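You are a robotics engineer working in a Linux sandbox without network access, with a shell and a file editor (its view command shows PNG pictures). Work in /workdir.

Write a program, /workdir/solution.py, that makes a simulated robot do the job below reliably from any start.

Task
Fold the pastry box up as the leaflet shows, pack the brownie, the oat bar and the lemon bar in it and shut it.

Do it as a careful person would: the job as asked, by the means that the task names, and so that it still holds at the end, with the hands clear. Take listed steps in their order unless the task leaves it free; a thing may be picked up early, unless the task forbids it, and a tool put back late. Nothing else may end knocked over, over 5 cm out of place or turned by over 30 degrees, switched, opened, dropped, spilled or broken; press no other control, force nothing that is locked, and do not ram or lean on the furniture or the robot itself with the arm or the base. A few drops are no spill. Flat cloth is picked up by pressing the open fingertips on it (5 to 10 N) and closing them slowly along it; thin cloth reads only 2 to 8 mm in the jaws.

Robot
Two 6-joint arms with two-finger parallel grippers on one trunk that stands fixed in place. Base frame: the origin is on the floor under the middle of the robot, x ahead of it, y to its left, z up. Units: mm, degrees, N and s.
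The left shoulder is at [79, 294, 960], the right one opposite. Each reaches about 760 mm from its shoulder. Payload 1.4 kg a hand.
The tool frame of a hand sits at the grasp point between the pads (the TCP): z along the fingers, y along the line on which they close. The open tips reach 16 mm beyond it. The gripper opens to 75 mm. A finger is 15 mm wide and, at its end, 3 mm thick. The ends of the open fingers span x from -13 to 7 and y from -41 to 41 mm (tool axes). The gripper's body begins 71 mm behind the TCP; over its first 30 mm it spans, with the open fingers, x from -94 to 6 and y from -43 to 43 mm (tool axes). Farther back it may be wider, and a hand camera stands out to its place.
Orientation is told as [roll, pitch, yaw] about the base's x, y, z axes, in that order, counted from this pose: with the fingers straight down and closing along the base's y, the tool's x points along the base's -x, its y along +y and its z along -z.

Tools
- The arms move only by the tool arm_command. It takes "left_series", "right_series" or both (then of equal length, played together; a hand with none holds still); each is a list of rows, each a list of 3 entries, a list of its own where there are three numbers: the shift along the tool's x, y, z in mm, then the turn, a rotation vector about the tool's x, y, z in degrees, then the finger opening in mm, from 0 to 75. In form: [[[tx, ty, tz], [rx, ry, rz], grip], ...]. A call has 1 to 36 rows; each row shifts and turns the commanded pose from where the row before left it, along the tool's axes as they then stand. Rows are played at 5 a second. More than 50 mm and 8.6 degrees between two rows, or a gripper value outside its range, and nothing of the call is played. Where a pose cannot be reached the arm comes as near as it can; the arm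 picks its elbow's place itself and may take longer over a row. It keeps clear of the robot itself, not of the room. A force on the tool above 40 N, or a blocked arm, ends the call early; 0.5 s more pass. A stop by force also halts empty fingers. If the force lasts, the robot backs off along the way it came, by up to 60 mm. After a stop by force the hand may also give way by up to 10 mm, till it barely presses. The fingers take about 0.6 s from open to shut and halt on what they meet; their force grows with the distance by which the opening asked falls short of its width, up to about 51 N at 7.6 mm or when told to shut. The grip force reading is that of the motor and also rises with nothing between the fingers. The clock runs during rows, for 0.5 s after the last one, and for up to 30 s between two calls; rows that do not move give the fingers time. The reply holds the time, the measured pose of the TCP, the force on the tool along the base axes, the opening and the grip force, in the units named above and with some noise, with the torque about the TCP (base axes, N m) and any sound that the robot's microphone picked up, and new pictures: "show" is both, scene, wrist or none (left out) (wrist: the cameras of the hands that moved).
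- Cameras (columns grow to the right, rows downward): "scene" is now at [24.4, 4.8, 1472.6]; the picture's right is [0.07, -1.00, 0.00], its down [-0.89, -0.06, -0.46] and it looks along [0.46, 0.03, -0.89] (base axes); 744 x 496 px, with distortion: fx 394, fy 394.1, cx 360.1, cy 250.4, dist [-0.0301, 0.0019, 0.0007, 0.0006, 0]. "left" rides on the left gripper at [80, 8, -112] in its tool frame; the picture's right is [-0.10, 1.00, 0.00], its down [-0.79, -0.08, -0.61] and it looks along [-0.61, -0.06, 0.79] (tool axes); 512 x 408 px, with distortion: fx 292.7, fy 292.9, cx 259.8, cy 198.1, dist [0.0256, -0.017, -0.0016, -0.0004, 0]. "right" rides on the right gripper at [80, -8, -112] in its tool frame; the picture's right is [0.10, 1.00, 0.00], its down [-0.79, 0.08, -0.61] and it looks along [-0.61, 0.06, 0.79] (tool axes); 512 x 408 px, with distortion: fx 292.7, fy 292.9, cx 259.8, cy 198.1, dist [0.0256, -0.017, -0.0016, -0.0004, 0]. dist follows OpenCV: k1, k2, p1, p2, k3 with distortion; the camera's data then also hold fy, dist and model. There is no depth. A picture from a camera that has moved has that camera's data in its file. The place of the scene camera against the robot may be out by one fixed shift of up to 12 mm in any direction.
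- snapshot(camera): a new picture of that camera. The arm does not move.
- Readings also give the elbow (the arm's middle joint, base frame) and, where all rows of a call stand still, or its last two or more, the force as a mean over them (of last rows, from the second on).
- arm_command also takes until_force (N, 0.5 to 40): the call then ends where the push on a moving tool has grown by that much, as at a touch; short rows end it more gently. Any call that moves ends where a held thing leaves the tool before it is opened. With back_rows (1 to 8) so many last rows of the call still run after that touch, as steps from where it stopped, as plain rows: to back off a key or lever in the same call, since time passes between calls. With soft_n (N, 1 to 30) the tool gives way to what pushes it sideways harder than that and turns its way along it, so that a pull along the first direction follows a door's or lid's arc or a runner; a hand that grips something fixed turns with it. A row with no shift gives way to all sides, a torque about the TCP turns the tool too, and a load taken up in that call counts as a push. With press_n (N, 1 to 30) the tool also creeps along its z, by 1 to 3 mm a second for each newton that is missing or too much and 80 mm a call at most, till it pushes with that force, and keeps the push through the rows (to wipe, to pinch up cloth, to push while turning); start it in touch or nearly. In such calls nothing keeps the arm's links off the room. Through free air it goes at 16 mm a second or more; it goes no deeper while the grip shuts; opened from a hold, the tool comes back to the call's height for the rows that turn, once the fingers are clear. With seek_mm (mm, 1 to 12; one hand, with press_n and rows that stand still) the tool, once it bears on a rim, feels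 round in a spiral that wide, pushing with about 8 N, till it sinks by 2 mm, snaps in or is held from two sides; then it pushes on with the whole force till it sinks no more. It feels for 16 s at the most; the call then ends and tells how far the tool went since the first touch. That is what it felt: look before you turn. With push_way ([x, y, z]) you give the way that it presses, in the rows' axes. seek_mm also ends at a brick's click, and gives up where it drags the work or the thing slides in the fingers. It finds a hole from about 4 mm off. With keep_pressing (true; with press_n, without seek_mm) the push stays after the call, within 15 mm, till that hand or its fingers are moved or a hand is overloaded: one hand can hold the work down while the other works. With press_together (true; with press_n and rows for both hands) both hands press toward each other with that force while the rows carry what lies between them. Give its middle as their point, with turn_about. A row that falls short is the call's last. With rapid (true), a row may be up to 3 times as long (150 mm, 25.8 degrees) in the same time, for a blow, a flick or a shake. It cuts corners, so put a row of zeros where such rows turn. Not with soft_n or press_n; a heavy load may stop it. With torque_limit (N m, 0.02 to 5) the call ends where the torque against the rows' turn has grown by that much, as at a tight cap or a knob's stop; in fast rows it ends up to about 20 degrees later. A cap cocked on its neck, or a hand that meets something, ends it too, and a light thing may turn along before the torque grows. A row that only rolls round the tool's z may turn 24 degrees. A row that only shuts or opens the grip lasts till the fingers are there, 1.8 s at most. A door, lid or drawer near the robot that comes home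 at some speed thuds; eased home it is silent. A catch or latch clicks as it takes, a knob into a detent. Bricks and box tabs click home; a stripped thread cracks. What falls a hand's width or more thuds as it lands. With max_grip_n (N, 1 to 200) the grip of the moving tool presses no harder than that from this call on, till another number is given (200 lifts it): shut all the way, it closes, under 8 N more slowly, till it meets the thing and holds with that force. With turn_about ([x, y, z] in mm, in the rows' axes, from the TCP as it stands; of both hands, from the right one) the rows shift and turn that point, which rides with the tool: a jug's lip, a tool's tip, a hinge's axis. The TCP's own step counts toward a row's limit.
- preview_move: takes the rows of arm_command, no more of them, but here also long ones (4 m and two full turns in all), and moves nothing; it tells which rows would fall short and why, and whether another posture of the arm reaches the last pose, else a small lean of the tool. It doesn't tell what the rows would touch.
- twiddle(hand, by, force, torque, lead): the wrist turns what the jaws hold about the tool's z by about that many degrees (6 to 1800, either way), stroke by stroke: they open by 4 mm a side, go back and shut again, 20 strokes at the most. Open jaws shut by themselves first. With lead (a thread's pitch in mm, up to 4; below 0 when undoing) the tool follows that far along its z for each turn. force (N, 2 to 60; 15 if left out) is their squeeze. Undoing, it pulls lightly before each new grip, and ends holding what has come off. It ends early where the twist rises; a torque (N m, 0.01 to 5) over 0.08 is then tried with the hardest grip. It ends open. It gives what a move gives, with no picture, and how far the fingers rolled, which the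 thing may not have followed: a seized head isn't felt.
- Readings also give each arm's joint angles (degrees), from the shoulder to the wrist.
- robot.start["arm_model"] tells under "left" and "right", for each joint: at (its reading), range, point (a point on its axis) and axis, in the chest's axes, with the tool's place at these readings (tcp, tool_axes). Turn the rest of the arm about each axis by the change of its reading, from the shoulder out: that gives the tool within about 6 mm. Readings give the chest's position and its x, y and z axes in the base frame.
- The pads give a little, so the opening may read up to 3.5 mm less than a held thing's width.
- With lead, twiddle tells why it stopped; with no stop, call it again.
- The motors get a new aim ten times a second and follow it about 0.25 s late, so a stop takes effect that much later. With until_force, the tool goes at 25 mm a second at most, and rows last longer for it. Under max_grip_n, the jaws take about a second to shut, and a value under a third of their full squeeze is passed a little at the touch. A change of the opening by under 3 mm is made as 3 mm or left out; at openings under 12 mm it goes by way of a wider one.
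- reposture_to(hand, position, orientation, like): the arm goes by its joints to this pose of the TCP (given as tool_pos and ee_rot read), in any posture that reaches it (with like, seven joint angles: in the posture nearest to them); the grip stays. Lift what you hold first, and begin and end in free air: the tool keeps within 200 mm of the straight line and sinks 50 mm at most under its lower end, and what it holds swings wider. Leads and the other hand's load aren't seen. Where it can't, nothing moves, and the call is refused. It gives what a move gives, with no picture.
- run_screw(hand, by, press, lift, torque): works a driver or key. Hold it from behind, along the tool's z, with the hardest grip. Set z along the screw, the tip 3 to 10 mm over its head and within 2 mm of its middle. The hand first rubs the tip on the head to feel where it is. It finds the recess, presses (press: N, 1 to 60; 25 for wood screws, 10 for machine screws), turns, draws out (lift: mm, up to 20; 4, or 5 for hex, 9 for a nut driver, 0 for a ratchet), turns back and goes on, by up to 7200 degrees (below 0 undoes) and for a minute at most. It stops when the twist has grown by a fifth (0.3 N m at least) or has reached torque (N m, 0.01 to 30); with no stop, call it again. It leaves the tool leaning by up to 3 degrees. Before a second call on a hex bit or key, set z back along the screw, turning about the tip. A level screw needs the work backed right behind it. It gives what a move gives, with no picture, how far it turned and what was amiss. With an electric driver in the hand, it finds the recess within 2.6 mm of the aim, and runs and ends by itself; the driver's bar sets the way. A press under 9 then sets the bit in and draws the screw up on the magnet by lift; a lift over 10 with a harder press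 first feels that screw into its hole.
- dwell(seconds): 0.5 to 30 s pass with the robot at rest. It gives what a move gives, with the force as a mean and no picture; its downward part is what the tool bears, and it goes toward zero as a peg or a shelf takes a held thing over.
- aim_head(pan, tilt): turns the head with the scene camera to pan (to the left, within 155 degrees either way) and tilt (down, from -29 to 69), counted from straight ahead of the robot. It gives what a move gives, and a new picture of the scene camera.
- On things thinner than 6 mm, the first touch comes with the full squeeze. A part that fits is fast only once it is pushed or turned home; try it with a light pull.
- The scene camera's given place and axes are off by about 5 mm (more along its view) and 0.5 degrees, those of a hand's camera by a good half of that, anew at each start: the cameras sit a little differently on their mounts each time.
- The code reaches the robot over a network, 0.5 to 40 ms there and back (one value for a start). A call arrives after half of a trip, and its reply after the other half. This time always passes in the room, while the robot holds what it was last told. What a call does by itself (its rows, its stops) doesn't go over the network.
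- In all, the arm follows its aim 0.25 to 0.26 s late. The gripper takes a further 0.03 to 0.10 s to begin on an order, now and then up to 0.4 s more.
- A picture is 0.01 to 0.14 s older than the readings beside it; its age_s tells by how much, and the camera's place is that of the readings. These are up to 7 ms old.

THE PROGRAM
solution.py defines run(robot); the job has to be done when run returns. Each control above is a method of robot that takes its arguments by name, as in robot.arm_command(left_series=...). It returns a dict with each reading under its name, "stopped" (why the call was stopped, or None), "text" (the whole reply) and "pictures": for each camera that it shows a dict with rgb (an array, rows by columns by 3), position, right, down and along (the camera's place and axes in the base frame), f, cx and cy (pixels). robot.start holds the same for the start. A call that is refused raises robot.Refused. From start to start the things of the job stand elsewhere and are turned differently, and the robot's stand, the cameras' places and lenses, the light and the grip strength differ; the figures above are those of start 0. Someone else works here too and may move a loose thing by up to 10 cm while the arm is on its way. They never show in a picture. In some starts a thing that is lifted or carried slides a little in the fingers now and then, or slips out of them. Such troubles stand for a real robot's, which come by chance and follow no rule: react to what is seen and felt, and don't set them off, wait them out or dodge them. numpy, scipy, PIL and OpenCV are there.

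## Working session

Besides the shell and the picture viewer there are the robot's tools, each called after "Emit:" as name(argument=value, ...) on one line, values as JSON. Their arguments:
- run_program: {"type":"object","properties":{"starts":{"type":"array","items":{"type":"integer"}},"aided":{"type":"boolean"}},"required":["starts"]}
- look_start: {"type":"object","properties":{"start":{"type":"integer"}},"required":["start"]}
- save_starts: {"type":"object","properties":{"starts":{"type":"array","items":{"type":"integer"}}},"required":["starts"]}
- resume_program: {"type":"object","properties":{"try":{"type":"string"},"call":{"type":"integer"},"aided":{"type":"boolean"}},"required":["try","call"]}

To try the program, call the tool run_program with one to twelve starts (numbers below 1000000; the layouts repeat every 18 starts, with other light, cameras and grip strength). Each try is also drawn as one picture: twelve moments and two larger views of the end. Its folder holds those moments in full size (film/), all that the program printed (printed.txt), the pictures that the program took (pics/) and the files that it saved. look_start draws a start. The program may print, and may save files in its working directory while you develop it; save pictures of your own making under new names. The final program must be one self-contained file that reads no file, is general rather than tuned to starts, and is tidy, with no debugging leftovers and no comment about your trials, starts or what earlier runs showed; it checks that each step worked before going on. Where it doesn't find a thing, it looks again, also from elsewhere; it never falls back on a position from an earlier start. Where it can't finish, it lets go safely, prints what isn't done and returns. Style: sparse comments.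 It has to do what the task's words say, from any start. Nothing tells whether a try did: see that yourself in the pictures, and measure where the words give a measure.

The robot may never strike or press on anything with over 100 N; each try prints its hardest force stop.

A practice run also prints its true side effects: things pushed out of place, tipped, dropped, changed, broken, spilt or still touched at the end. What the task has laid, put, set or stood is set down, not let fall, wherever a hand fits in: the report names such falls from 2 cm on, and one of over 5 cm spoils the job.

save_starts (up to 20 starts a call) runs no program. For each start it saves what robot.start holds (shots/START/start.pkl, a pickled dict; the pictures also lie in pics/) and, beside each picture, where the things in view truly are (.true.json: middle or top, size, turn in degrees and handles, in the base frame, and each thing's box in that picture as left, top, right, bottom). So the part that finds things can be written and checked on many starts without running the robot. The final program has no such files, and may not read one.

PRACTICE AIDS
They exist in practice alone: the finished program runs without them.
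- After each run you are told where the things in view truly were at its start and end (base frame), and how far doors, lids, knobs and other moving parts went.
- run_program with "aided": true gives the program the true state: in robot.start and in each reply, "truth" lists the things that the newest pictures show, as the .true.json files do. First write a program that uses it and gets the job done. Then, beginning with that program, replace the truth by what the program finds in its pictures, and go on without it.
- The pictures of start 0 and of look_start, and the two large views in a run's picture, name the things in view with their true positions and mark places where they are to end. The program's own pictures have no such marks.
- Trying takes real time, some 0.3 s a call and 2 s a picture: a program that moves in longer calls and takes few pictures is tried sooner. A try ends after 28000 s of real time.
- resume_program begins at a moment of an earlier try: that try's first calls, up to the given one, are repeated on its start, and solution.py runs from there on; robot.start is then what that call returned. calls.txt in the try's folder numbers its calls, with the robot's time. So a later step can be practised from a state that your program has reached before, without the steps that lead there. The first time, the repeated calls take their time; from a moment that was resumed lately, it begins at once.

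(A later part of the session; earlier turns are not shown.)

```bash
cd /workdir && cat src/e_find.py src/g_survey.py
```

```text
# ---------------------------------------------------------------- finding the box

def find_box(views, angles, guess=None):
    """Coarse pose of the box: its outline laid over the card's colour, seen from above."""
    plan = Plan(views)
    light, tint = plan.shade[..., 0], plan.shade[..., 1]
    near = plan.seen & (norm(plan.points - (400, 0, TABLE)) < 380) & (light > 3.9)
    grey, brown = np.percentile(tint[near], [25, 93])
    card = np.clip((tint - grey) / (brown - grey), 0, 1)
    card[light < np.median(light[near & (card > 0.8)]) - 0.9] = 0.2
    card = np.where(plan.seen, card - 0.35, 0).astype(np.float32)
    eye, half = origin(views[0].T), 115
    centre = vec(400, 0, TABLE) if guess is None else origin(guess)
    far = norm(plan.points - centre)[half:-half, half:-half] > (450 if guess is None else 180)
    best = None
    for yaw in np.arange(0, 360, 3) if guess is None else yaw_of(guess) + np.arange(-45, 46, 3):
        shape = np.zeros((2 * half + 1,) * 2, np.uint8)
        for name, T in unfold(angles).items():
            P = apply(on_table(*centre[:2], yaw) @ T, PANELS[name].outline)
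            P = eye + (P - eye) * (TABLE - eye[2]) / (P[:, 2:] - eye[2])
            cv2.fillPoly(shape, [np.round((P - centre)[:, :2] / plan.CELL + half).astype(np.int32)], 1)
        ring = cv2.dilate(shape, np.ones((13, 13), np.uint8)) - shape
        score = cv2.matchTemplate(card, (shape / shape.sum() - ring / ring.sum()).astype(np.float32), cv2.TM_CCORR)
        score[far] = -1
        _, peak, _, (i, j) = cv2.minMaxLoc(score)
        if best is None or peak > best[0]:
            best = peak, on_table(*plan.points[j + half, i + half, :2], yaw)
    return best[1]


class Match:
    """Where the box's outline (and the flat blank's lines) show within reach pixels of where they are expected.

    T is the camera's pose in the box frame.
    """

    def __init__(self, view, T, angles, reach, lines=False, names=NAMES):
        self.view, self.expected, self.parts = view, 0, []
        self.steps = np.arange(-reach, reach + 0.01, 0.5)
        for marks in (EDGES, LINES) if lines else (EDGES,):
            pick = np.flatnonzero(np.isin(marks.panel, [NAMES.index(n) for n in names]))
            P, out, normal = marks.placed(angles, pick)
            seen = view.sees(apply(view.T @ inv(T), P)) & view.inside(view.pixels(P, T), 6)
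            if seen.sum() > 2:
                self.add(marks, T, angles, pick[seen], P[seen], out[seen], normal[seen])

    def add(self, marks, T, angles, pick, P, out, normal):
        view = self.view
        uv = view.pixels(P, T)
        along = view.pixels(P + np.cross(normal, out), T) - uv
        n = unit(along[:, ::-1] * (1, -1) + 1e-9)
        scale = ((view.pixels(P + out, T) - uv) * n).sum(1)
        n *= np.where(scale < 0, -1, 1)[:, None]
        lift = np.full(len(P), CARD / 2)
        if marks is EDGES:
            lift *= np.sign(((view.pixels(P + normal, T) - uv) * n).sum(1))
        uv = view.pixels(P + lift[:, None] * normal, T)
        if marks is EDGES:
            def covered(d):
                return np.isfinite(card_distance(origin(T), view.rays(uv + d * n, T), angles))

            keep = ~covered(1.5) & ~covered(4) & ~covered(8) & covered(-3)
            pick, lift, uv, n, along = (a[keep] for a in (pick, lift, uv, n, along))
            self.expected += len(pick)
            gain, least = self.edge_gain(uv, n), 0.2
        else:
            gain, least = self.line_gain(uv, n, np.maximum(2.5, 4 * abs(scale))[:, None]), 0.025
        k, i = gain.argmax(1), np.arange(len(pick))
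        ok = (gain[i, k] > least) & (k > 0) & (k < len(self.steps) - 1)
        k = np.clip(k, 1, len(self.steps) - 2)
        a, b, c = gain[i, k - 1], gain[i, k], gain[i, k + 1]
        found = uv + n * (self.steps[k] + 0.25 * (a - c) / np.minimum(a - 2 * b + c, -1e-6))[:, None]
        weight = np.sqrt(np.minimum(norm(along) / 0.5, 1)) * (1 if marks is EDGES else 0.5)
        self.parts.append((marks, pick[ok], lift[ok], found[ok], n[ok] * weight[ok, None]))

    def profile(self, image, uv, n, offset):
        return sample(image, uv[:, None] + (self.steps + offset)[..., None] * n[:, None])

    def edge_gain(self, uv, n):
        (warm_in, warm_out), (red_in, red_out), (tint_in, tint_out) = (
            [self.profile(image, uv, n, s * d) for s in (-1, 1)]
            for image, d in ((self.view.warm, 1), (self.view.red, 3), (self.view.tint, 3)))
        return (warm_in - warm_out) / (0.35 * red_in + 8) * (red_out > 0.3 * red_in) * (tint_in - tint_out > 0.22)

    def line_gain(self, uv, n, width):
        left, a, b, c, right = (self.profile(self.view.red, uv, n, d * width) for d in (-1, -0.25, 0, 0.25, 1))
        tint = np.minimum(*(self.profile(self.view.tint, uv, n, d * width) for d in (-1, 1)))
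        on_card = tint > np.median(sample(self.view.tint, uv)) - 0.2
        return ((left + right) / 2 - (a + b + c) / 3) / (np.minimum(left, right) + 1) * on_card

    def errors(self, T, angles):
        errors = [np.zeros(0)]
        for marks, pick, lift, found, n in self.parts:
            P, _, normal = marks.placed(angles, pick)
            errors.append(((self.view.pixels(P + lift[:, None] * normal, T) - found) * n).sum(1))
        return np.concatenate(errors)


def fit_box(views, box, angles, loose=None, spread=(30, 30, 10), reaches=(8, 5, 3, 3)):
    """Fits the box's place and the loose angles (name: how far off it may be) to the views.

    Gives the pose, the angles, and how many of the outline's points agree and were to be seen.
    """
    loose = loose or {}

    def state(x):
        changed = {name: angles.get(name, 0) + d for name, d in zip(loose, x[3:])}
        return move(x[0], x[1], 0) @ box @ turn(Z, x[2]), {**angles, **changed}

    def errors(x):
        pose, folds = state(x)
        return np.concatenate([m.errors(inv(pose) @ m.view.T, folds) / m.view.slop for m in matches])

    x = np.zeros(3 + len(loose))
    for reach in reaches:
        pose, folds = state(x)
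        matches = [Match(v, inv(pose) @ v.T, folds, reach * v.slop) for v in views]
        x = solve(errors, np.r_[spread, list(loose.values())], reach / 4, x)
    return *state(x), int((abs(errors(x)) < 1.3).sum()), sum(m.expected for m in matches)


def best_angles(views, box, angles, name, spread):
    """Sets one angle to what the views bear out most, within twice its spread."""
    def support(change):
        folds = {**angles, name: angles.get(name, 0) + change}
        matches = [Match(v, inv(box) @ v.T, folds, 4 * v.slop, names=with_children([name])) for v in views]
        errors = np.concatenate([m.errors(inv(box) @ m.view.T, folds) / m.view.slop for m in matches])
        return np.exp(-(errors / 2.5) ** 2).sum() - 0.3 * sum(m.expected for m in matches) - 3 * (change / spread) ** 2

    return {**angles, name: angles.get(name, 0) + max(np.arange(-2 * spread, 2 * spread + 1, 4), key=support)}


def locate_camera(view, T, reaches=(28, 28, 14, 7, 3)):
    """The camera's pose over the flat blank from the guess T, the whitening matrix of its error, and the points used."""
    x = np.zeros(6)
    for reach in reaches:
        match = Match(view, T @ nudge(x), {}, reach, lines=True)
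        x = solve(lambda y: match.errors(T @ nudge(y), {}), [12] * 3 + [4] * 3, reach / 4, x)
    T = T @ nudge(x)
    e = match.errors(T, {})
    J = np.array([(match.errors(T @ nudge(d), {}) - e) / 1e-3 for d in np.eye(6) * 1e-3]).T[abs(e) < 0.7]
    cover = np.linalg.inv(J.T @ J / 0.8 ** 2 + 1e-4 * np.eye(6))
    if view.read is not None:
        cover += np.diag([0.45 ** 2] * 3 + [0.12 ** 2] * 3)
    return T, np.linalg.inv(np.linalg.cholesky(cover)), len(J)


# ---------------------------------------------------------------- finding the other things

def near_to(shade, wanted, tolerance):
    return np.exp(-0.5 * (((shade - wanted) / tolerance) ** 2).sum(-1) ** 2)


def find_table(plan, box):
    """The table's frame and the shade of its top."""
    P = apply(inv(box), plan.points)
    beside = np.maximum(abs(P[..., 0]) - 147, abs(P[..., 1] - 85) - 297)
    close = plan.seen & (beside > -20) & (beside < 60)
    ring = plan.shade[close]
    grey = ring[near_to(ring[::5, None], ring[::5], (0.15, 0.03, 0.02)).sum(1).argmax() * 5]
    shade = cv2.GaussianBlur(plan.shade, (0, 0), 1)
    even = (np.hypot(*np.gradient(shade[..., 0])) < 0.022) & (near_to(shade, grey, (0.32, 0.05, 0.035)) > 0.4)
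    _, parts = cv2.connectedComponents(cv2.erode((even & plan.seen).astype(np.uint8), None), connectivity=4)
    top = cv2.dilate((np.isin(parts, parts[close]) & (parts > 0)).astype(np.float32), None, iterations=3)
    known = cv2.erode((plan.seen & (beside > 0)).astype(np.float32), None, iterations=3)
    top, other = cv2.blur(top, (3, 3)), cv2.blur(known * (1 - top), (3, 3))
    w, d = TABLE_SIZE
    corners = np.array([(-w / 2, 0), (w / 2, 0), (w / 2, d), (-w / 2, d)])
    rim = Marks([('base', a, b) for a, b in zip(corners, np.roll(corners, -1, 0))], 25).local[..., :3]
    area = lattice(np.arange(-w / 2 + 40, w / 2, 85), np.arange(40, d, 88))

    def score(x, band=9):
        T = on_table(*x.T)
        inner, outer = (apply(T, rim[:, 0] + s * band * rim[:, 1]) for s in (-1, 1))
        edges = plan.read(top, inner) * (plan.read(other, outer) - plan.read(top, outer))
        return edges.sum(1) + plan.read(top, apply(T, area)).sum(1)

    found = []
    for yaw in yaw_of(box) - 90 + np.arange(-48, 49, 3):
        x = apply(on_table(*origin(box)[:2], yaw), lattice(np.arange(-300, 300, 20), np.arange(-380, -40, 20)))
        x[:, 2] = yaw
        scores = score(x, 18)
        found.append((scores.max(), *x[scores.argmax()]))
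    return on_table(*search(score, max(found)[1:], (12, 12, 2), 150)[0]), grey


def find_leaflet(plan, eye, table, grey):
    """The frame at the middle of the leaflet's foot."""
    d = plan.shade - grey
    white = np.clip((d[..., 0] - 0.25) / 0.2, 0, 1) * (d[..., 1] < 0.2)
    worth = np.where(plan.seen, white - 0.5, 0)
    x, y, _ = lattice(np.arange(-236, 237, 8), np.arange(-28, 150, 8)).T
    depth = np.minimum(LEAFLET_SIZE[0] / 2 - abs(x), y)
    x, y, sign = (a[depth < 30] for a in (x, y, np.sign(depth)))
    face = apply(turn(X, 90 - LEAFLET_LEAN), vec(x, y, 0))

    def pose(x):
        return table @ move(x[..., 0], x[..., 1], 0) @ turn(Z, x[..., 2])

    def score(x):
        P = apply(pose(x), face)
        return plan.read(worth, eye + (P - eye) * (TABLE - eye[2]) / (P[..., 2:] - eye[2])) @ sign

    return pose(search(score, vec(0, 420, 0), (70, 45, 9), 400, 14)[0])


CAKE_SHADES = {'brownie': ((-0.6, 0.36, 0.25), (0.45, 0.22, 0.13)), 'oat bar': ((0.35, 1.1, 0.4), (0.55, 0.38, 0.15)),
               'lemon bar': ((0.6, 0.55, 0.1), (0.45, 0.28, 0.055))}


def find_cake(views, name, grey, allowed, floor=0):
    """The pose of a cake's foot and how well its colour fills that place; allowed tells where it may lie."""
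    size = CAKES[name]
    plan = Plan(views, floor + 0.7 * size[2])
    like = near_to(plan.shade - grey, *CAKE_SHADES[name]) * plan.seen * allowed(plan.points)
    blob = cv2.blur(like, (9, 9)) - 0.7 * cv2.blur(like, (31, 31))
    centre = plan.points[np.unravel_index(blob.argmax(), blob.shape)]
    view = max(views, key=lambda v: v.sees(centre + lattice((-35, 0, 35), (-35, 0, 35))).sum())
    P = centre + lattice(np.arange(-80, 81, 2.5), np.arange(-80, 81, 2.5))
    P = P[view.sees(P)]
    worth = near_to(shade_of(sample(view.colour, view.pixels(P))) - grey, *CAKE_SHADES[name]) - 0.3

    def inside(x):
        block = inv(on_table(*x.T, floor + size[2] / 2))
        start = apply(block, origin(view.T))[:, None]
        way = apply(block, P) - start + 1e-9
        a, b = (-size / 2 - start) / way, (size / 2 - start) / way
        return np.clip((np.maximum(a, b).min(-1) - np.minimum(a, b).max(-1)) * norm(way) / 4 + 0.5, 0, 1)

    x, _ = search(lambda x: inside(x) @ worth, vec(*centre[:2], 0), (8, 8, 50), 60, 12)
    filled = inside(x[None])[0] @ (worth + 0.3) * 2.5 ** 2 / (size[0] * size[1])
    return on_table(*x, floor), filled


def gone(view, name, T, grey):
    """Whether the view shows that a cake isn't at T."""
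    P = apply(T, lattice((-0.25, 0, 0.25), (-0.25, 0, 0.25), 1) * CAKES[name])
    P = P[view.sees(P)]
    return len(P) > 4 and near_to(shade_of(sample(view.colour, view.pixels(P))) - grey, *CAKE_SHADES[name]).mean() < 0.4
# ---------------------------------------------------------------- calibration on the flat blank

def finger_tip(view, guess):
    """The pixel of a dark fingertip that points up in the picture, in front of the card."""
    u, v = np.round(guess).astype(int)
    patch = cv2.GaussianBlur(view.rgb[v - 22:v + 30, u - 26:u + 27, 0].astype(np.float32), (0, 0), 0.6)
    bright, dark = np.median(patch[:20]), np.percentile(patch[-10:], 8)
    if dark > 0.65 * bright:
        return None
    cover = np.clip((bright - patch) / (bright - dark), 0, 1)
    solid = cv2.morphologyEx((cover > 0.5).astype(np.uint8), cv2.MORPH_OPEN, np.ones((3, 3), np.uint8))
    _, labels = cv2.connectedComponents(solid)
    low = labels[-1][labels[-1] > 0]
    if not len(low):
        return None
    finger = labels == np.bincount(low).argmax()
    top = np.flatnonzero(finger.any(1))[0]
    cover *= cv2.dilate(finger.astype(np.uint8), np.ones((5, 5), np.uint8))
    width = cover.sum(1)
    if not 4 < top < 38 or width[top + 3] > 12:
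        return None
    row = np.interp(2.5, np.maximum.accumulate(width[top - 3:top + 4]), np.arange(top - 3, top + 4))
    rows = slice(top, top + 3)
    column = (cover[rows] * np.arange(53)).sum() / cover[rows].sum()
    return vec(u - 26 + column, v - 22 + row)


def see_tips(hand, view, T, opening):
    """Fingertips that stand out against the card; T is the camera's pose in the box frame."""
    seen = []
    for point in [vec(6, 0, 16)] if opening < 4 else [vec(6, s * (opening / 2 + 0.9), 16) for s in (1, -1)]:
        guess = view.pixels(point, hand.lens)
        pixel = finger_tip(view, guess)
        around = view.rays(guess + lattice((-28, 0, 28), (-24, 0, 28))[:, :2], T)
        if pixel is not None and np.isfinite(card_distance(origin(T), around, {})).sum() > 7:
            seen.append((view, point, pixel))
    return seen


def fit_arm(hand):
    """Fits the arm's errors to its shots (read pose, camera's pose, whitening) and tips (view, point, pixel)."""
    if not hand.shots:
        return np.inf
    read, seen, whiten = (np.array(column) for column in zip(*hand.shots))

    def errors(x):
        hand.adopt(x)
        poses = whiten @ twist(inv(seen) @ hand.true(read) @ hand.mount)[..., None]
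        pixels = [(view.pixels(point, hand.mount) - pixel) / 0.8 for view, point, pixel in hand.tips]
        return np.concatenate([poses.ravel(), *pixels, x / hand.SPREAD])

    fit = least_squares(errors, hand.errors, loss='soft_l1', f_scale=3, x_scale=hand.SPREAD, max_nfev=10)
    hand.adopt(fit.x)
    return np.median(abs(fit.fun[:6 * len(read)]))


class Moved(Failed):
    pass


class Surveyor(Mover):
    """Finds the things in the room and calibrates the cameras and arms on the blank."""

    def survey(self):
        views = [self.view('scene')]
        rests = {'left': tip_at(vec(250, 380, 950), 15), 'right': tip_at(vec(200, -170, 950), 43)}
        for side in SIDE:
            self.fly(side, rests[side], 0)
        views = [self.turn_head(pan, 58) for pan in (40, 0)][::-1] + views
        self.eye = views[0].T
        for _ in range(3):
            self.map_room(views)
            self.clear_view(self.workspace())
            views = [self.look('scene')] + views
            if self.calibrate_head(views[0]):
                break
        else:
            raise Failed('could not find the blank')
        self.map_room(views)
        self.calibrate(4, 0)
        self.anchor([self.look('scene')] + views)

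    def workspace(self):
        return apply(self.table, lattice(np.arange(-350, 541, 45), np.arange(20, 440, 45)))

    def clear_view(self, points):
        points = points[~CHEST.hides(origin(self.eye), points)]
        for side in SIDE:
            if side not in self.busy:
                self.stand_aside(side, points)

    def map_room(self, views):
        for view in views:
            view.T = self.head_shift @ view.told @ self.head_error
        self.box = fit_box(views[:1], find_box(views, {}), {}, reaches=(12, 8, 4, 3))[0]
        plan = Plan(views)
        self.table, self.grey = find_table(plan, self.box)
        self.leaflet = find_leaflet(plan, origin(views[0].T), self.table, self.grey)
        self.blocks = furniture(self.table) + [leaflet_block(self.leaflet)]
        self.see_cakes(views, CAKES)

    def see_cakes(self, views, names):
        """Notes where these cakes lie on the table and gives those that were seen."""
        def allowed(P):
            Q, eye = apply(inv(self.table), P), origin(views[0].T)
            ok = (abs(Q[..., 0]) < TABLE_SIZE[0] / 2) & (Q[..., 1] > 0) & (Q[..., 1] < 520) & ~self.blocks[-1].hides(eye, P, 10)
            eye, into = apply(inv(self.box), eye), apply(inv(self.box), P[ok])
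            ok[ok] = card_distance(eye, unit(into - eye), self.angles) > 2000
            return ok

        found = {name: find_cake(views, name, self.grey, allowed) for name in names}
        found = {name: T for name, (T, filled) in found.items() if filled > 0.5}
        self.cakes.update(found)
        return found

    def observe(self, loose=None, views=()):
        """Finds the box anew, with the loose angles (name: how far off it may be); views are hand pictures of it."""
        box = self.box
        for attempt in range(4):
            self.clear_view(apply(box, surface(self.angles, 60)) if attempt < 2 else self.workspace())
            views = [self.look('scene'), *(views if attempt == 0 else ())]
            if attempt:
                box = find_box(views, self.angles, self.box)
            angles = self.angles
            for name, spread in (loose or {}).items():
                angles = best_angles(views, box, angles, name, spread)
            box, angles, agree, expected = fit_box(views, box, angles, loose, reaches=(12, 8, 5, 3, 3))
            self.note('observe', box, {n: angles[n] for n in loose or {}}, agree, expected, views)
            if agree > max(40, 0.55 * expected):
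                self.box, self.angles = box, angles
                self.see_cakes(views[:1], [name for name, T in self.cakes.items() if gone(views[0], name, T, self.grey)])
                return
        raise Failed('lost sight of the box')

    def make_sure(self):
        """Raises if the box is no longer where it was."""
        box, _, agree, expected = fit_box([self.look('scene')], self.box, self.angles, spread=(3, 3, 1), reaches=(5, 3, 3))
        distance, angle = apart(box, self.box)
        self.note('sure', distance, angle, agree, expected)
        if expected > 30 and (agree < 0.35 * expected or distance > 3 or angle > 1.2):
            raise Moved('the box has been moved')

    def calibrate_head(self, view):
        """Fits the scene camera's error and the blank's place to one picture of the blank."""
        box = fit_box([view], find_box([view], {}), {}, reaches=(12, 8, 4, 3))[0]
        T, whiten, count = locate_camera(view, inv(box) @ view.T, (4, 3))

        def errors(x):
            seen = box @ move(x[0], x[1], 0) @ turn(Z, x[2]) @ T
            return np.r_[whiten @ twist(inv(seen) @ view.told @ nudge(x[3:])), x[3:] / (7, 7, 9, 0.5, 0.5, 0.5)]

        if count >= 120:
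            self.head_error = nudge(least_squares(errors, np.zeros(9)).x[3:])
        return count >= 120

    def calibration_poses(self, side, count):
        """Free poses from which the hand's camera sees much of the blank, as different as may be."""
        hand = self.hands[side]
        x, y = combinations((-50, 0, 50), range(-150, 231, 55)).T[..., None]
        swivel, pitch, roll, height = np.array([(0, 0, 0, 70), (55, 0, 0, 70), (-55, 0, 0, 70), (0, 35, 0, 70), (30, 10, 28, 70),
                                                (-30, 10, -28, 70), (0, 18, 0, 85), (35, 25, -20, 85), (-35, 25, 20, 85),
                                                (0, 38, 0, 150), (25, 35, -15, 150), (-25, 35, 15, 150)]).T
        centre = apply(self.box, vec(x, y, 0))
        R = attitude(heading(side, centre) + swivel, pitch, roll)
        ray = apply(R, vec(-0.35, 0, 0.94))
        camera = centre + ray * ((height + 120) / ray[..., 2])[..., None]
        T = (frame(camera) @ R @ move(-80, 0, 112))[centre[:, 0, 0] > 215].reshape(-1, 4, 4)
        T = T[self.margin(side, T, 75, tips=True) > 24]
        q = hand.joints(T) * (2, 2, 1, 1, 1, 0.5)
        far = norm(origin(T) - origin(self.box)) / 5 + (T[:, 2, 3] - TABLE) / 3
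        chosen = list(far.argsort()[:1])
        while len(chosen) < min(count, len(T)):
            chosen.append((norm(q[:, None] - q[chosen]).min(1) - 0.5 * far).argmax())
        return T[sorted(set(chosen), key=lambda i: q[i, 5])]

    def calibrate(self, count, tips):
        """Takes so many pictures of the blank with each hand and fits the arm to all that it has taken."""
        for side in SIDE:
            hand = self.hands[side]
            for attempt in range(4):
                earlier, before = list(hand.shots), self.box
                misfit = self.take_shots(side, count + attempt)
                self.observe()
                distance, angle = apart(before, self.box)
                self.note('calibrated', side, len(hand.shots), len(hand.tips), misfit, hand.errors)
                if distance > 1.5 or angle > 0.4 or misfit > 1.2:
                    hand.shots = earlier
                    hand.adopt(0 * hand.errors)
                    fit_arm(hand)
                elif len(hand.shots) - len(earlier) > count / 2 and len(hand.tips) >= tips:
                    break
            else:
                raise Failed(f'could not calibrate the {side} arm')

    def take_shots(self, side, count):
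        hand, misfit = self.hands[side], np.inf
        poses = self.calibration_poses(side, count)
        self.stand_aside(OTHER[side], avoid=hand.spheres(poses, 75))
        for i, pose in enumerate(poses[self.free_margin(side, poses, 75) > 12]):
            self.fly(side, pose, 75 * (i % 2))
            view = self.look(side)
            guesses = [(0, 0)] if hand.shots else [(0, 0), (4, 0), (-4, 0), (0, 4), (0, -4)]
            T, whiten, points = max((locate_camera(view, inv(self.box) @ view.T @ turn(X, a) @ turn(Y, b)) for a, b in guesses),
                                    key=lambda found: found[2])
            if points >= 60:
                hand.shots.append((view.read, self.box @ T, whiten))
                hand.tips += see_tips(hand, view, T, self.opening(side))
                misfit = fit_arm(hand)
        return misfit

    def anchor(self, views):
        """Moves the scene camera's frame onto the robot's, as the arms tell it."""
        shift = np.mean([hand.errors[10:12] for hand in self.hands.values()], 0)
        self.head_shift = move(*-shift, 0)
        for hand in self.hands.values():
            hand.adopt(np.r_[hand.errors[:10], hand.errors[10:12] - shift, hand.errors[12:]])
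            hand.shots = [(read, self.head_shift @ seen, whiten) for read, seen, whiten in hand.shots]
        self.map_room(views)

    def note(self, *words):
        pass
```

```bash
cd /workdir && cat src/f_rig.py
```

```text
# ---------------------------------------------------------------- moving the robot

class Stopped(Failed):
    pass


class Slipped(Failed):
    pass


def read_pose(reading, side):
    R = Rotation.from_euler('xyz', reading[side + '_ee_rot'], degrees=True).as_matrix()
    return frame(reading[side + '_tool_pos'], R) @ DOWN


class Hand:
    """Keeps an arm's aim and translates between true and read poses."""
    # Unknowns: joint offsets, joint give under weight, the arm's base, the camera's mount.
    USUAL = np.array([0] * 6 + [0.03, 0.12, 0.32, 0.05] + [0, 0, 0, 0.15, -0.5] + [0] * 6, float)
    SPREAD = np.array([1, 1, 1, 2.5, 2.5, 2.5] + [0.05, 0.12, 0.12, 0.15] + [14, 12, 5, 0.4, 0.5] + [3, 3, 5, 0.3, 0.3, 0.3])

    def __init__(self, side, reading):
        self.side = side
        self.command = read_pose(reading, side)
        self.lens = inv(self.command) @ View(reading['pictures'][side]).told
        self.grip = float(np.clip(reading[side + '_opening'], 0, 75))
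        self.shots, self.tips = [], []
        self.adopt(np.zeros(len(self.SPREAD)))

    def adopt(self, errors):
        self.errors = errors
        x = errors + self.USUAL
        root = frame(shoulder_of(self.side))
        self.offset, self.flex = x[:6], np.r_[0, x[6:10], 0]
        self.base = root @ nudge(np.r_[x[10:15], 0]) @ inv(root)
        self.mount = self.lens @ nudge(x[15:])

    def bend(self, q):
        return self.offset + self.flex * gravity_levers(self.side, q)

    def joints(self, T):
        return joints_for(self.side, inv(self.base) @ T)

    def pose(self, q):
        return self.base @ skeleton(self.side, q)[0]

    def true(self, read):
        q = joints_for(self.side, read)
        return self.pose(q + self.bend(q))

    def as_read(self, T):
        q = self.joints(T)
        if (q[..., 2] < FORE_BEND + 3).any():
            raise Failed(f'the {self.side} hand cannot reach that far')
        return skeleton(self.side, q - self.bend(q - self.bend(q)))[0]

    def leaning(self, T, force, point):
        """The aim at which the soft joints hold the tool at T while its point presses with that force."""
        def place(q):
            return origin(self.pose(q) @ frame(point))

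        q = self.joints(T)
        torque = vec(*(((place(q + d) - place(q)) * force).sum(-1) for d in np.eye(6) * 0.01)) / math.radians(10)
        self.as_read(T)
        return self.pose(q + JOINT_GIVE * torque)

    def spheres(self, T, opening):
        return apply(self.base, arm_spheres(self.side, self.joints(T), opening))

    @property
    def aim(self):
        return self.true(self.command)


class Rig:
    def __init__(self, robot):
        self.robot, self.reading = robot, robot.start
        self.hands = {side: Hand(side, robot.start) for side in SIDE}
        self.head_shift, self.head_error = np.eye(4), np.eye(4)
        self.heard = ''

    def pose(self, side):
        return self.hands[side].true(read_pose(self.reading, side))

    def opening(self, side):
        return self.reading[side + '_opening']

    def squeeze(self, side):
        return self.reading[side + '_gripper_force']

    def spheres(self, side):
        return self.hands[side].spheres(self.pose(side), self.opening(side))

    def play(self, paths, grips=None, carrying=False, **options):
        """Plays true poses, one a row; a grip is one number or one a row. Short lists stay at their last entry."""
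        paths = {side: join(path) for side, path in paths.items()}
        grips = {side: np.atleast_1d((grips or {}).get(side, hand.grip)).clip(0, 75) for side, hand in self.hands.items()}
        count = max(len(a) for a in (*paths.values(), *grips.values()))

        def filled(a):
            return a[np.arange(count).clip(0, len(a) - 1)]

        aims = {side: filled(paths.get(side, join(hand.aim))) for side, hand in self.hands.items()}
        grips = {side: filled(grips[side]) for side in SIDE}
        if arm_gap(*(self.hands[side].spheres(aims[side], grips[side]) for side in SIDE)).min() < -3:
            raise Failed('the arms would meet')
        commands = {side: self.hands[side].as_read(aims[side]) for side in SIDE}
        sides, done = list(paths), 0
        for _ in range(count + 3):
            done = self.play_some(sides, commands, grips, done, options)
            why = self.reading['stopped']
            if why and 'left the tool' not in why:
                raise Stopped(why)
            if why and carrying:
                raise Slipped(why)
            if why:
                sides, done = list(SIDE), min(done, count - 1)
            if done >= count:
                return

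    def play_some(self, sides, commands, grips, first, options):
        """Sends one call's worth of rows from first on, and tells with which row to go on."""
        series, source = {side: [] for side in sides}, []
        last = {side: self.hands[side].command for side in sides}
        for i in range(first, len(commands[sides[0]])):
            parts = max(steps_between(last[side], commands[side][i], 49, 8.5) for side in sides)
            if source and len(source) + parts > 36:
                break
            for side in sides:
                way = blend(last[side], commands[side][i], np.arange(parts + 1) / parts)
                series[side] += [[list(d[:3]), list(d[3:]), float(grips[side][i])] for d in twist(inv(way[:-1]) @ way[1:])]
                last[side] = commands[side][i]
            source += [i] * parts
        self.reading = self.robot.arm_command(**{side + '_series': series[side] for side in sides}, **options)
        self.heard += self.reading.get('heard') or ''
        row = re.search(r'row (\d+)', self.reading['stopped'] or '')
        i = source[min(int(row[1]), len(source)) - 1] if row else source[-1]
        for side in sides:
            self.hands[side].command, self.hands[side].grip = commands[side][i], float(grips[side][i])
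        if self.reading['stopped']:
            self.forget_aims()
        return i + 1

    def forget_aims(self):
        for side, hand in self.hands.items():
            hand.command = read_pose(self.reading, side)

    def go(self, side, path, grip=None, force=None, point=TIP, **options):
        """Moves one hand; force is what its point is to press with."""
        path = path if force is None else self.hands[side].leaning(path, force, point)
        self.play({side: path}, None if grip is None else {side: grip}, **options)

    def set_grip(self, side, opening, rows=3, **options):
        self.go(side, self.hands[side].aim, [opening] * rows, **options)

    def wait(self, seconds):
        self.reading = self.robot.dwell(seconds=seconds)
        self.heard += self.reading.get('heard') or ''

    def settle(self, side):
        """In free air: brings a hand that was held back onto its aim."""
        command = self.hands[side].command
        distance, angle = apart(command, read_pose(self.reading, side))
        if distance > 4.5 or angle > 1.8:
            orientation = Rotation.from_matrix((command @ DOWN)[:3, :3]).as_euler('xyz', degrees=True)
            try:
                self.reading = self.robot.reposture_to(hand=side, position=list(origin(command)), orientation=list(orientation),
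                                                       like=self.reading[side + '_joint angles'])
            except self.robot.Refused as refusal:
                self.hands[side].command = read_pose(self.reading, side)
                raise Failed(f'the {side} hand is held back: {refusal}')

    def view(self, camera):
        view = View(self.reading['pictures'][camera])
        view.arms = [self.spheres(side) for side in SIDE]
        if camera == 'scene':
            view.T = self.head_shift @ view.told @ self.head_error
        else:
            view.read, view.slop = read_pose(self.reading, camera), 2.5
            view.T = self.pose(camera) @ self.hands[camera].mount
        return view

    def look(self, camera):
        self.reading = {**self.reading, 'pictures': self.robot.snapshot(camera=camera)['pictures']}
        return self.view(camera)

    def turn_head(self, pan, tilt):
        self.reading = self.robot.aim_head(pan=pan, tilt=tilt)
        return self.view('scene')


# ---------------------------------------------------------------- keeping clear
# A margin is zero where something gets too tight; it counts about one for each millimetre to spare.

ROOMY = 25
ARMS_APART = 35


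class Mover(Rig):
    """Knows where things stand and moves the hands round them."""

    def __init__(self, robot):
        super().__init__(robot)
        self.table, self.blocks, self.cakes, self.box, self.angles = np.eye(4), [], {}, None, {}
        self.busy = set()

    def room_gap(self, P, radii):
        return np.min([(block.distance(P) - radii).min(-1) for block in self.blocks] + [np.full(P.shape[:-2], 999)], 0)

    def cake_gap(self, P, radii, but=None):
        gaps = [(cake_block(name, T).distance(P) - radii).min(-1) for name, T in self.cakes.items() if name != but]
        return np.min(gaps + [np.full(P.shape[:-2], 999)], 0)

    def margin(self, side, T, opening=0, box=None, angles=None, touch=(), other=None, tips=False):
        """How much room an arm has. Its fingers may meet the panels or the cake in touch, its very tips all panels."""
        hand = self.hands[side]
        q = hand.joints(T)
        read = q - hand.bend(q)
        panels = {} if box is None else {name: box @ pose for name, pose in unfold(angles).items()
                                         if (apply(pose, PANELS[name].outline)[..., 2] > 8).any() or (origin(box)[..., 2] > TABLE + 5).any()}
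        shape = np.broadcast_shapes(q.shape[:-1], np.shape(opening), *(p.shape[:-2] for p in panels.values()),
                                    () if other is None else other.shape[:-2])
        margin = np.broadcast_to(3 * (slack(read) - 2), shape).copy()
        ok = margin > -20
        margin[~ok] -= 60

        def each(a, axes):
            return np.broadcast_to(a, shape + np.shape(a)[np.ndim(a) - axes:])[ok]

        if not ok.any():
            return margin
        S = apply(hand.base, arm_spheres(side, each(q, 1), each(opening, 0)))
        believed = arm_spheres(side, each(read, 1), each(opening, 0))
        cake = next((name for name in touch if name in CAKES), None)
        first = 0 if tips else TIPS
        gaps = [margin[ok], self.room_gap(S, RADII) - 8, 2 * self.cake_gap(S, RADII, cake) - 4,
                3 * (S[:, FINGERS:, 2] - RADII[FINGERS:] - TABLE - CARD).min(1)]
        if tips:
            gaps.append(1.5 * (S[:, :FINGERS, 2] - RADII[:FINGERS] - TABLE - CARD).min(1))
        inland = apply(inv(self.table), S[:, :2])[..., 1]
        gaps.append(np.where(S[:, :2, 2] < TABLE + 9, inland - 6, 999).min(1))
        for P, spare in ((S, 3), (believed, 11)):
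            gaps += [2 * ((block.distance(P[:, :-3]) - RADII[:-3]).min(1) - spare) for block in (CHEST, NECK)]
        for name, pose in panels.items():
            start = FINGERS if name in touch else first
            block = Block(each(pose, 2), PANELS[name].low, PANELS[name].high)
            gaps.append(3 * (block.distance(S[:, start:-4]) - RADII[start:-4]).min(1))
        if other is not None:
            gaps.append(arm_gap(S, each(other, 2)) - ARMS_APART)
        margin[ok] = np.min(gaps, 0)
        return margin

    def free_margin(self, side, T, opening):
        return self.margin(side, T, opening, self.box, self.angles, other=self.spheres(OTHER[side]), tips=True)

    def find_way(self, start, goal, margin, travel, spread, bias=0):
        """A path of numbers from start to goal that keeps its margin, with the margin at each point.

        travel tells how many millimetres a step in the numbers comes to.
        """
        ends = margin(np.array([start, goal]))
        length = travel(goal - start)

        def ways(x, count):
            t = np.linspace(0, 1, count)[:, None]
            bumps = np.stack([np.interp(t, (0, 0.25, 0.75, 1), k) for k in ((0, 1, 0, 0), (0, 0, 1, 0))])
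            return start + t * (goal - start) + (x.reshape(len(x), 2, 1, -1) * bumps).sum(1)

        def lack(way):
            gone = np.cumsum(travel(np.diff(way, axis=1, prepend=way[:, :1])), 1)
            left = gone[:, -1:] - gone
            wanted = np.minimum(ROOMY, np.minimum(ends[0] - 2 + 0.3 * gone, ends[1] - 2 + 0.3 * left))
            return np.maximum(wanted - margin(way), 0), gone[:, -1]

        def score(x):
            short, gone = lack(ways(x, count))
            return -short.max(1) - short.mean(1) - (gone - length) / 100

        best, dense = np.zeros(2 * len(start)), int(length / 8) + 30
        for count, wide in ((int(length / 30) + 12, 0.6), (int(length / 15) + 20, 1.5), (dense, 1)):
            if lack(ways(best[None], dense))[0].max() < (3 if wide < 1 else 12):
                break
            centre = np.tile(bias * np.ones(len(start)), 2) if wide != 1 else best
            best, _ = search(score, centre, np.tile(spread, 2) * wide, 100, 14, enough=-3)
        way = ways(best[None], dense)[0]
        margins = margin(way)
        if margins.min() < min(0, ends.min() - 6):
            raise Failed('found no free way')
        return way, margins

    def paced(self, way, margins, travel, fastest=45):
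        """Picks rows from a dense path: short ones where it is tight."""
        tight = np.min([np.pad(margins, 3, 'edge')[i:i + len(margins)] for i in range(7)], 0)
        clock = np.cumsum(travel(np.diff(way, axis=0, prepend=way[:1])) / np.clip(1.4 * tight, 10, fastest) + 1e-6)
        ticks = np.linspace(0, clock[-1], math.ceil(clock[-1]) + 1)[1:]
        return np.array([np.interp(ticks, clock, column) for column in way.T]).T

    def fly(self, side, T, opening=None):
        """Takes a free hand to T."""
        hand = self.hands[side]
        opening = hand.grip if opening is None else opening
        widest = max(opening, hand.grip)

        def travel(dq):
            return norm(dq * (8, 6, 7, 5, 4.5, 5))

        way, margins = self.find_way(hand.joints(hand.aim), hand.joints(T), lambda q: self.free_margin(side, hand.pose(q), widest),
                                     travel, vec(14, 14, 16, 22, 14, 20), vec(0, -4, -5, 9, 0, 0))
        self.go(side, join(hand.pose(self.paced(way, margins, travel)), T, T), opening)
        self.settle(side)

    def withdraw(self, side, distance, opening=None):
        """Draws a hand back along its fingers, as far as it reaches."""
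        hand = self.hands[side]
        way = back_off(hand.aim, np.linspace(0, distance, int(distance / 12) + 2))
        q = hand.joints(way)
        reached = np.cumprod(slack(q - hand.bend(q)) > 0.5).sum()
        self.go(side, way[:max(reached, 1)], opening)

    def stand_aside(self, side, points=None, avoid=None):
        """Parks a free hand where it hides none of the points and keeps away from the spheres in avoid."""
        hand = self.hands[side]
        bearing, radius, height, pitch = combinations(np.arange(-80, 71, 10), (150, 210, 280), (190, 250, 330), (0, 25)).T
        tips = shoulder_of(side) * (1, 1, 0) + vec(radius * cosd(bearing), radius * sind(bearing), TABLE + height)
        T = join(hand.aim, tip_at(tips, bearing, pitch))
        S = hand.spheres(T, 30)
        cost = 3 * np.maximum(ROOMY + 5 - self.free_margin(side, T, 30), 0) + norm(S - S[0]).mean(1) / 40
        cost[0] -= 8
        if avoid is not None:
            cost += 2 * np.maximum(ARMS_APART + 45 - arm_gap(S[:, None], avoid.reshape(-1, len(RADII), 3)).min(1), 0)
        if points is not None:
            cost += [100 * hidden_by(centres, origin(self.eye), points).mean() for centres in S]
        if cost.argmin():
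            self.fly(side, T[cost.argmin()], 0)
```

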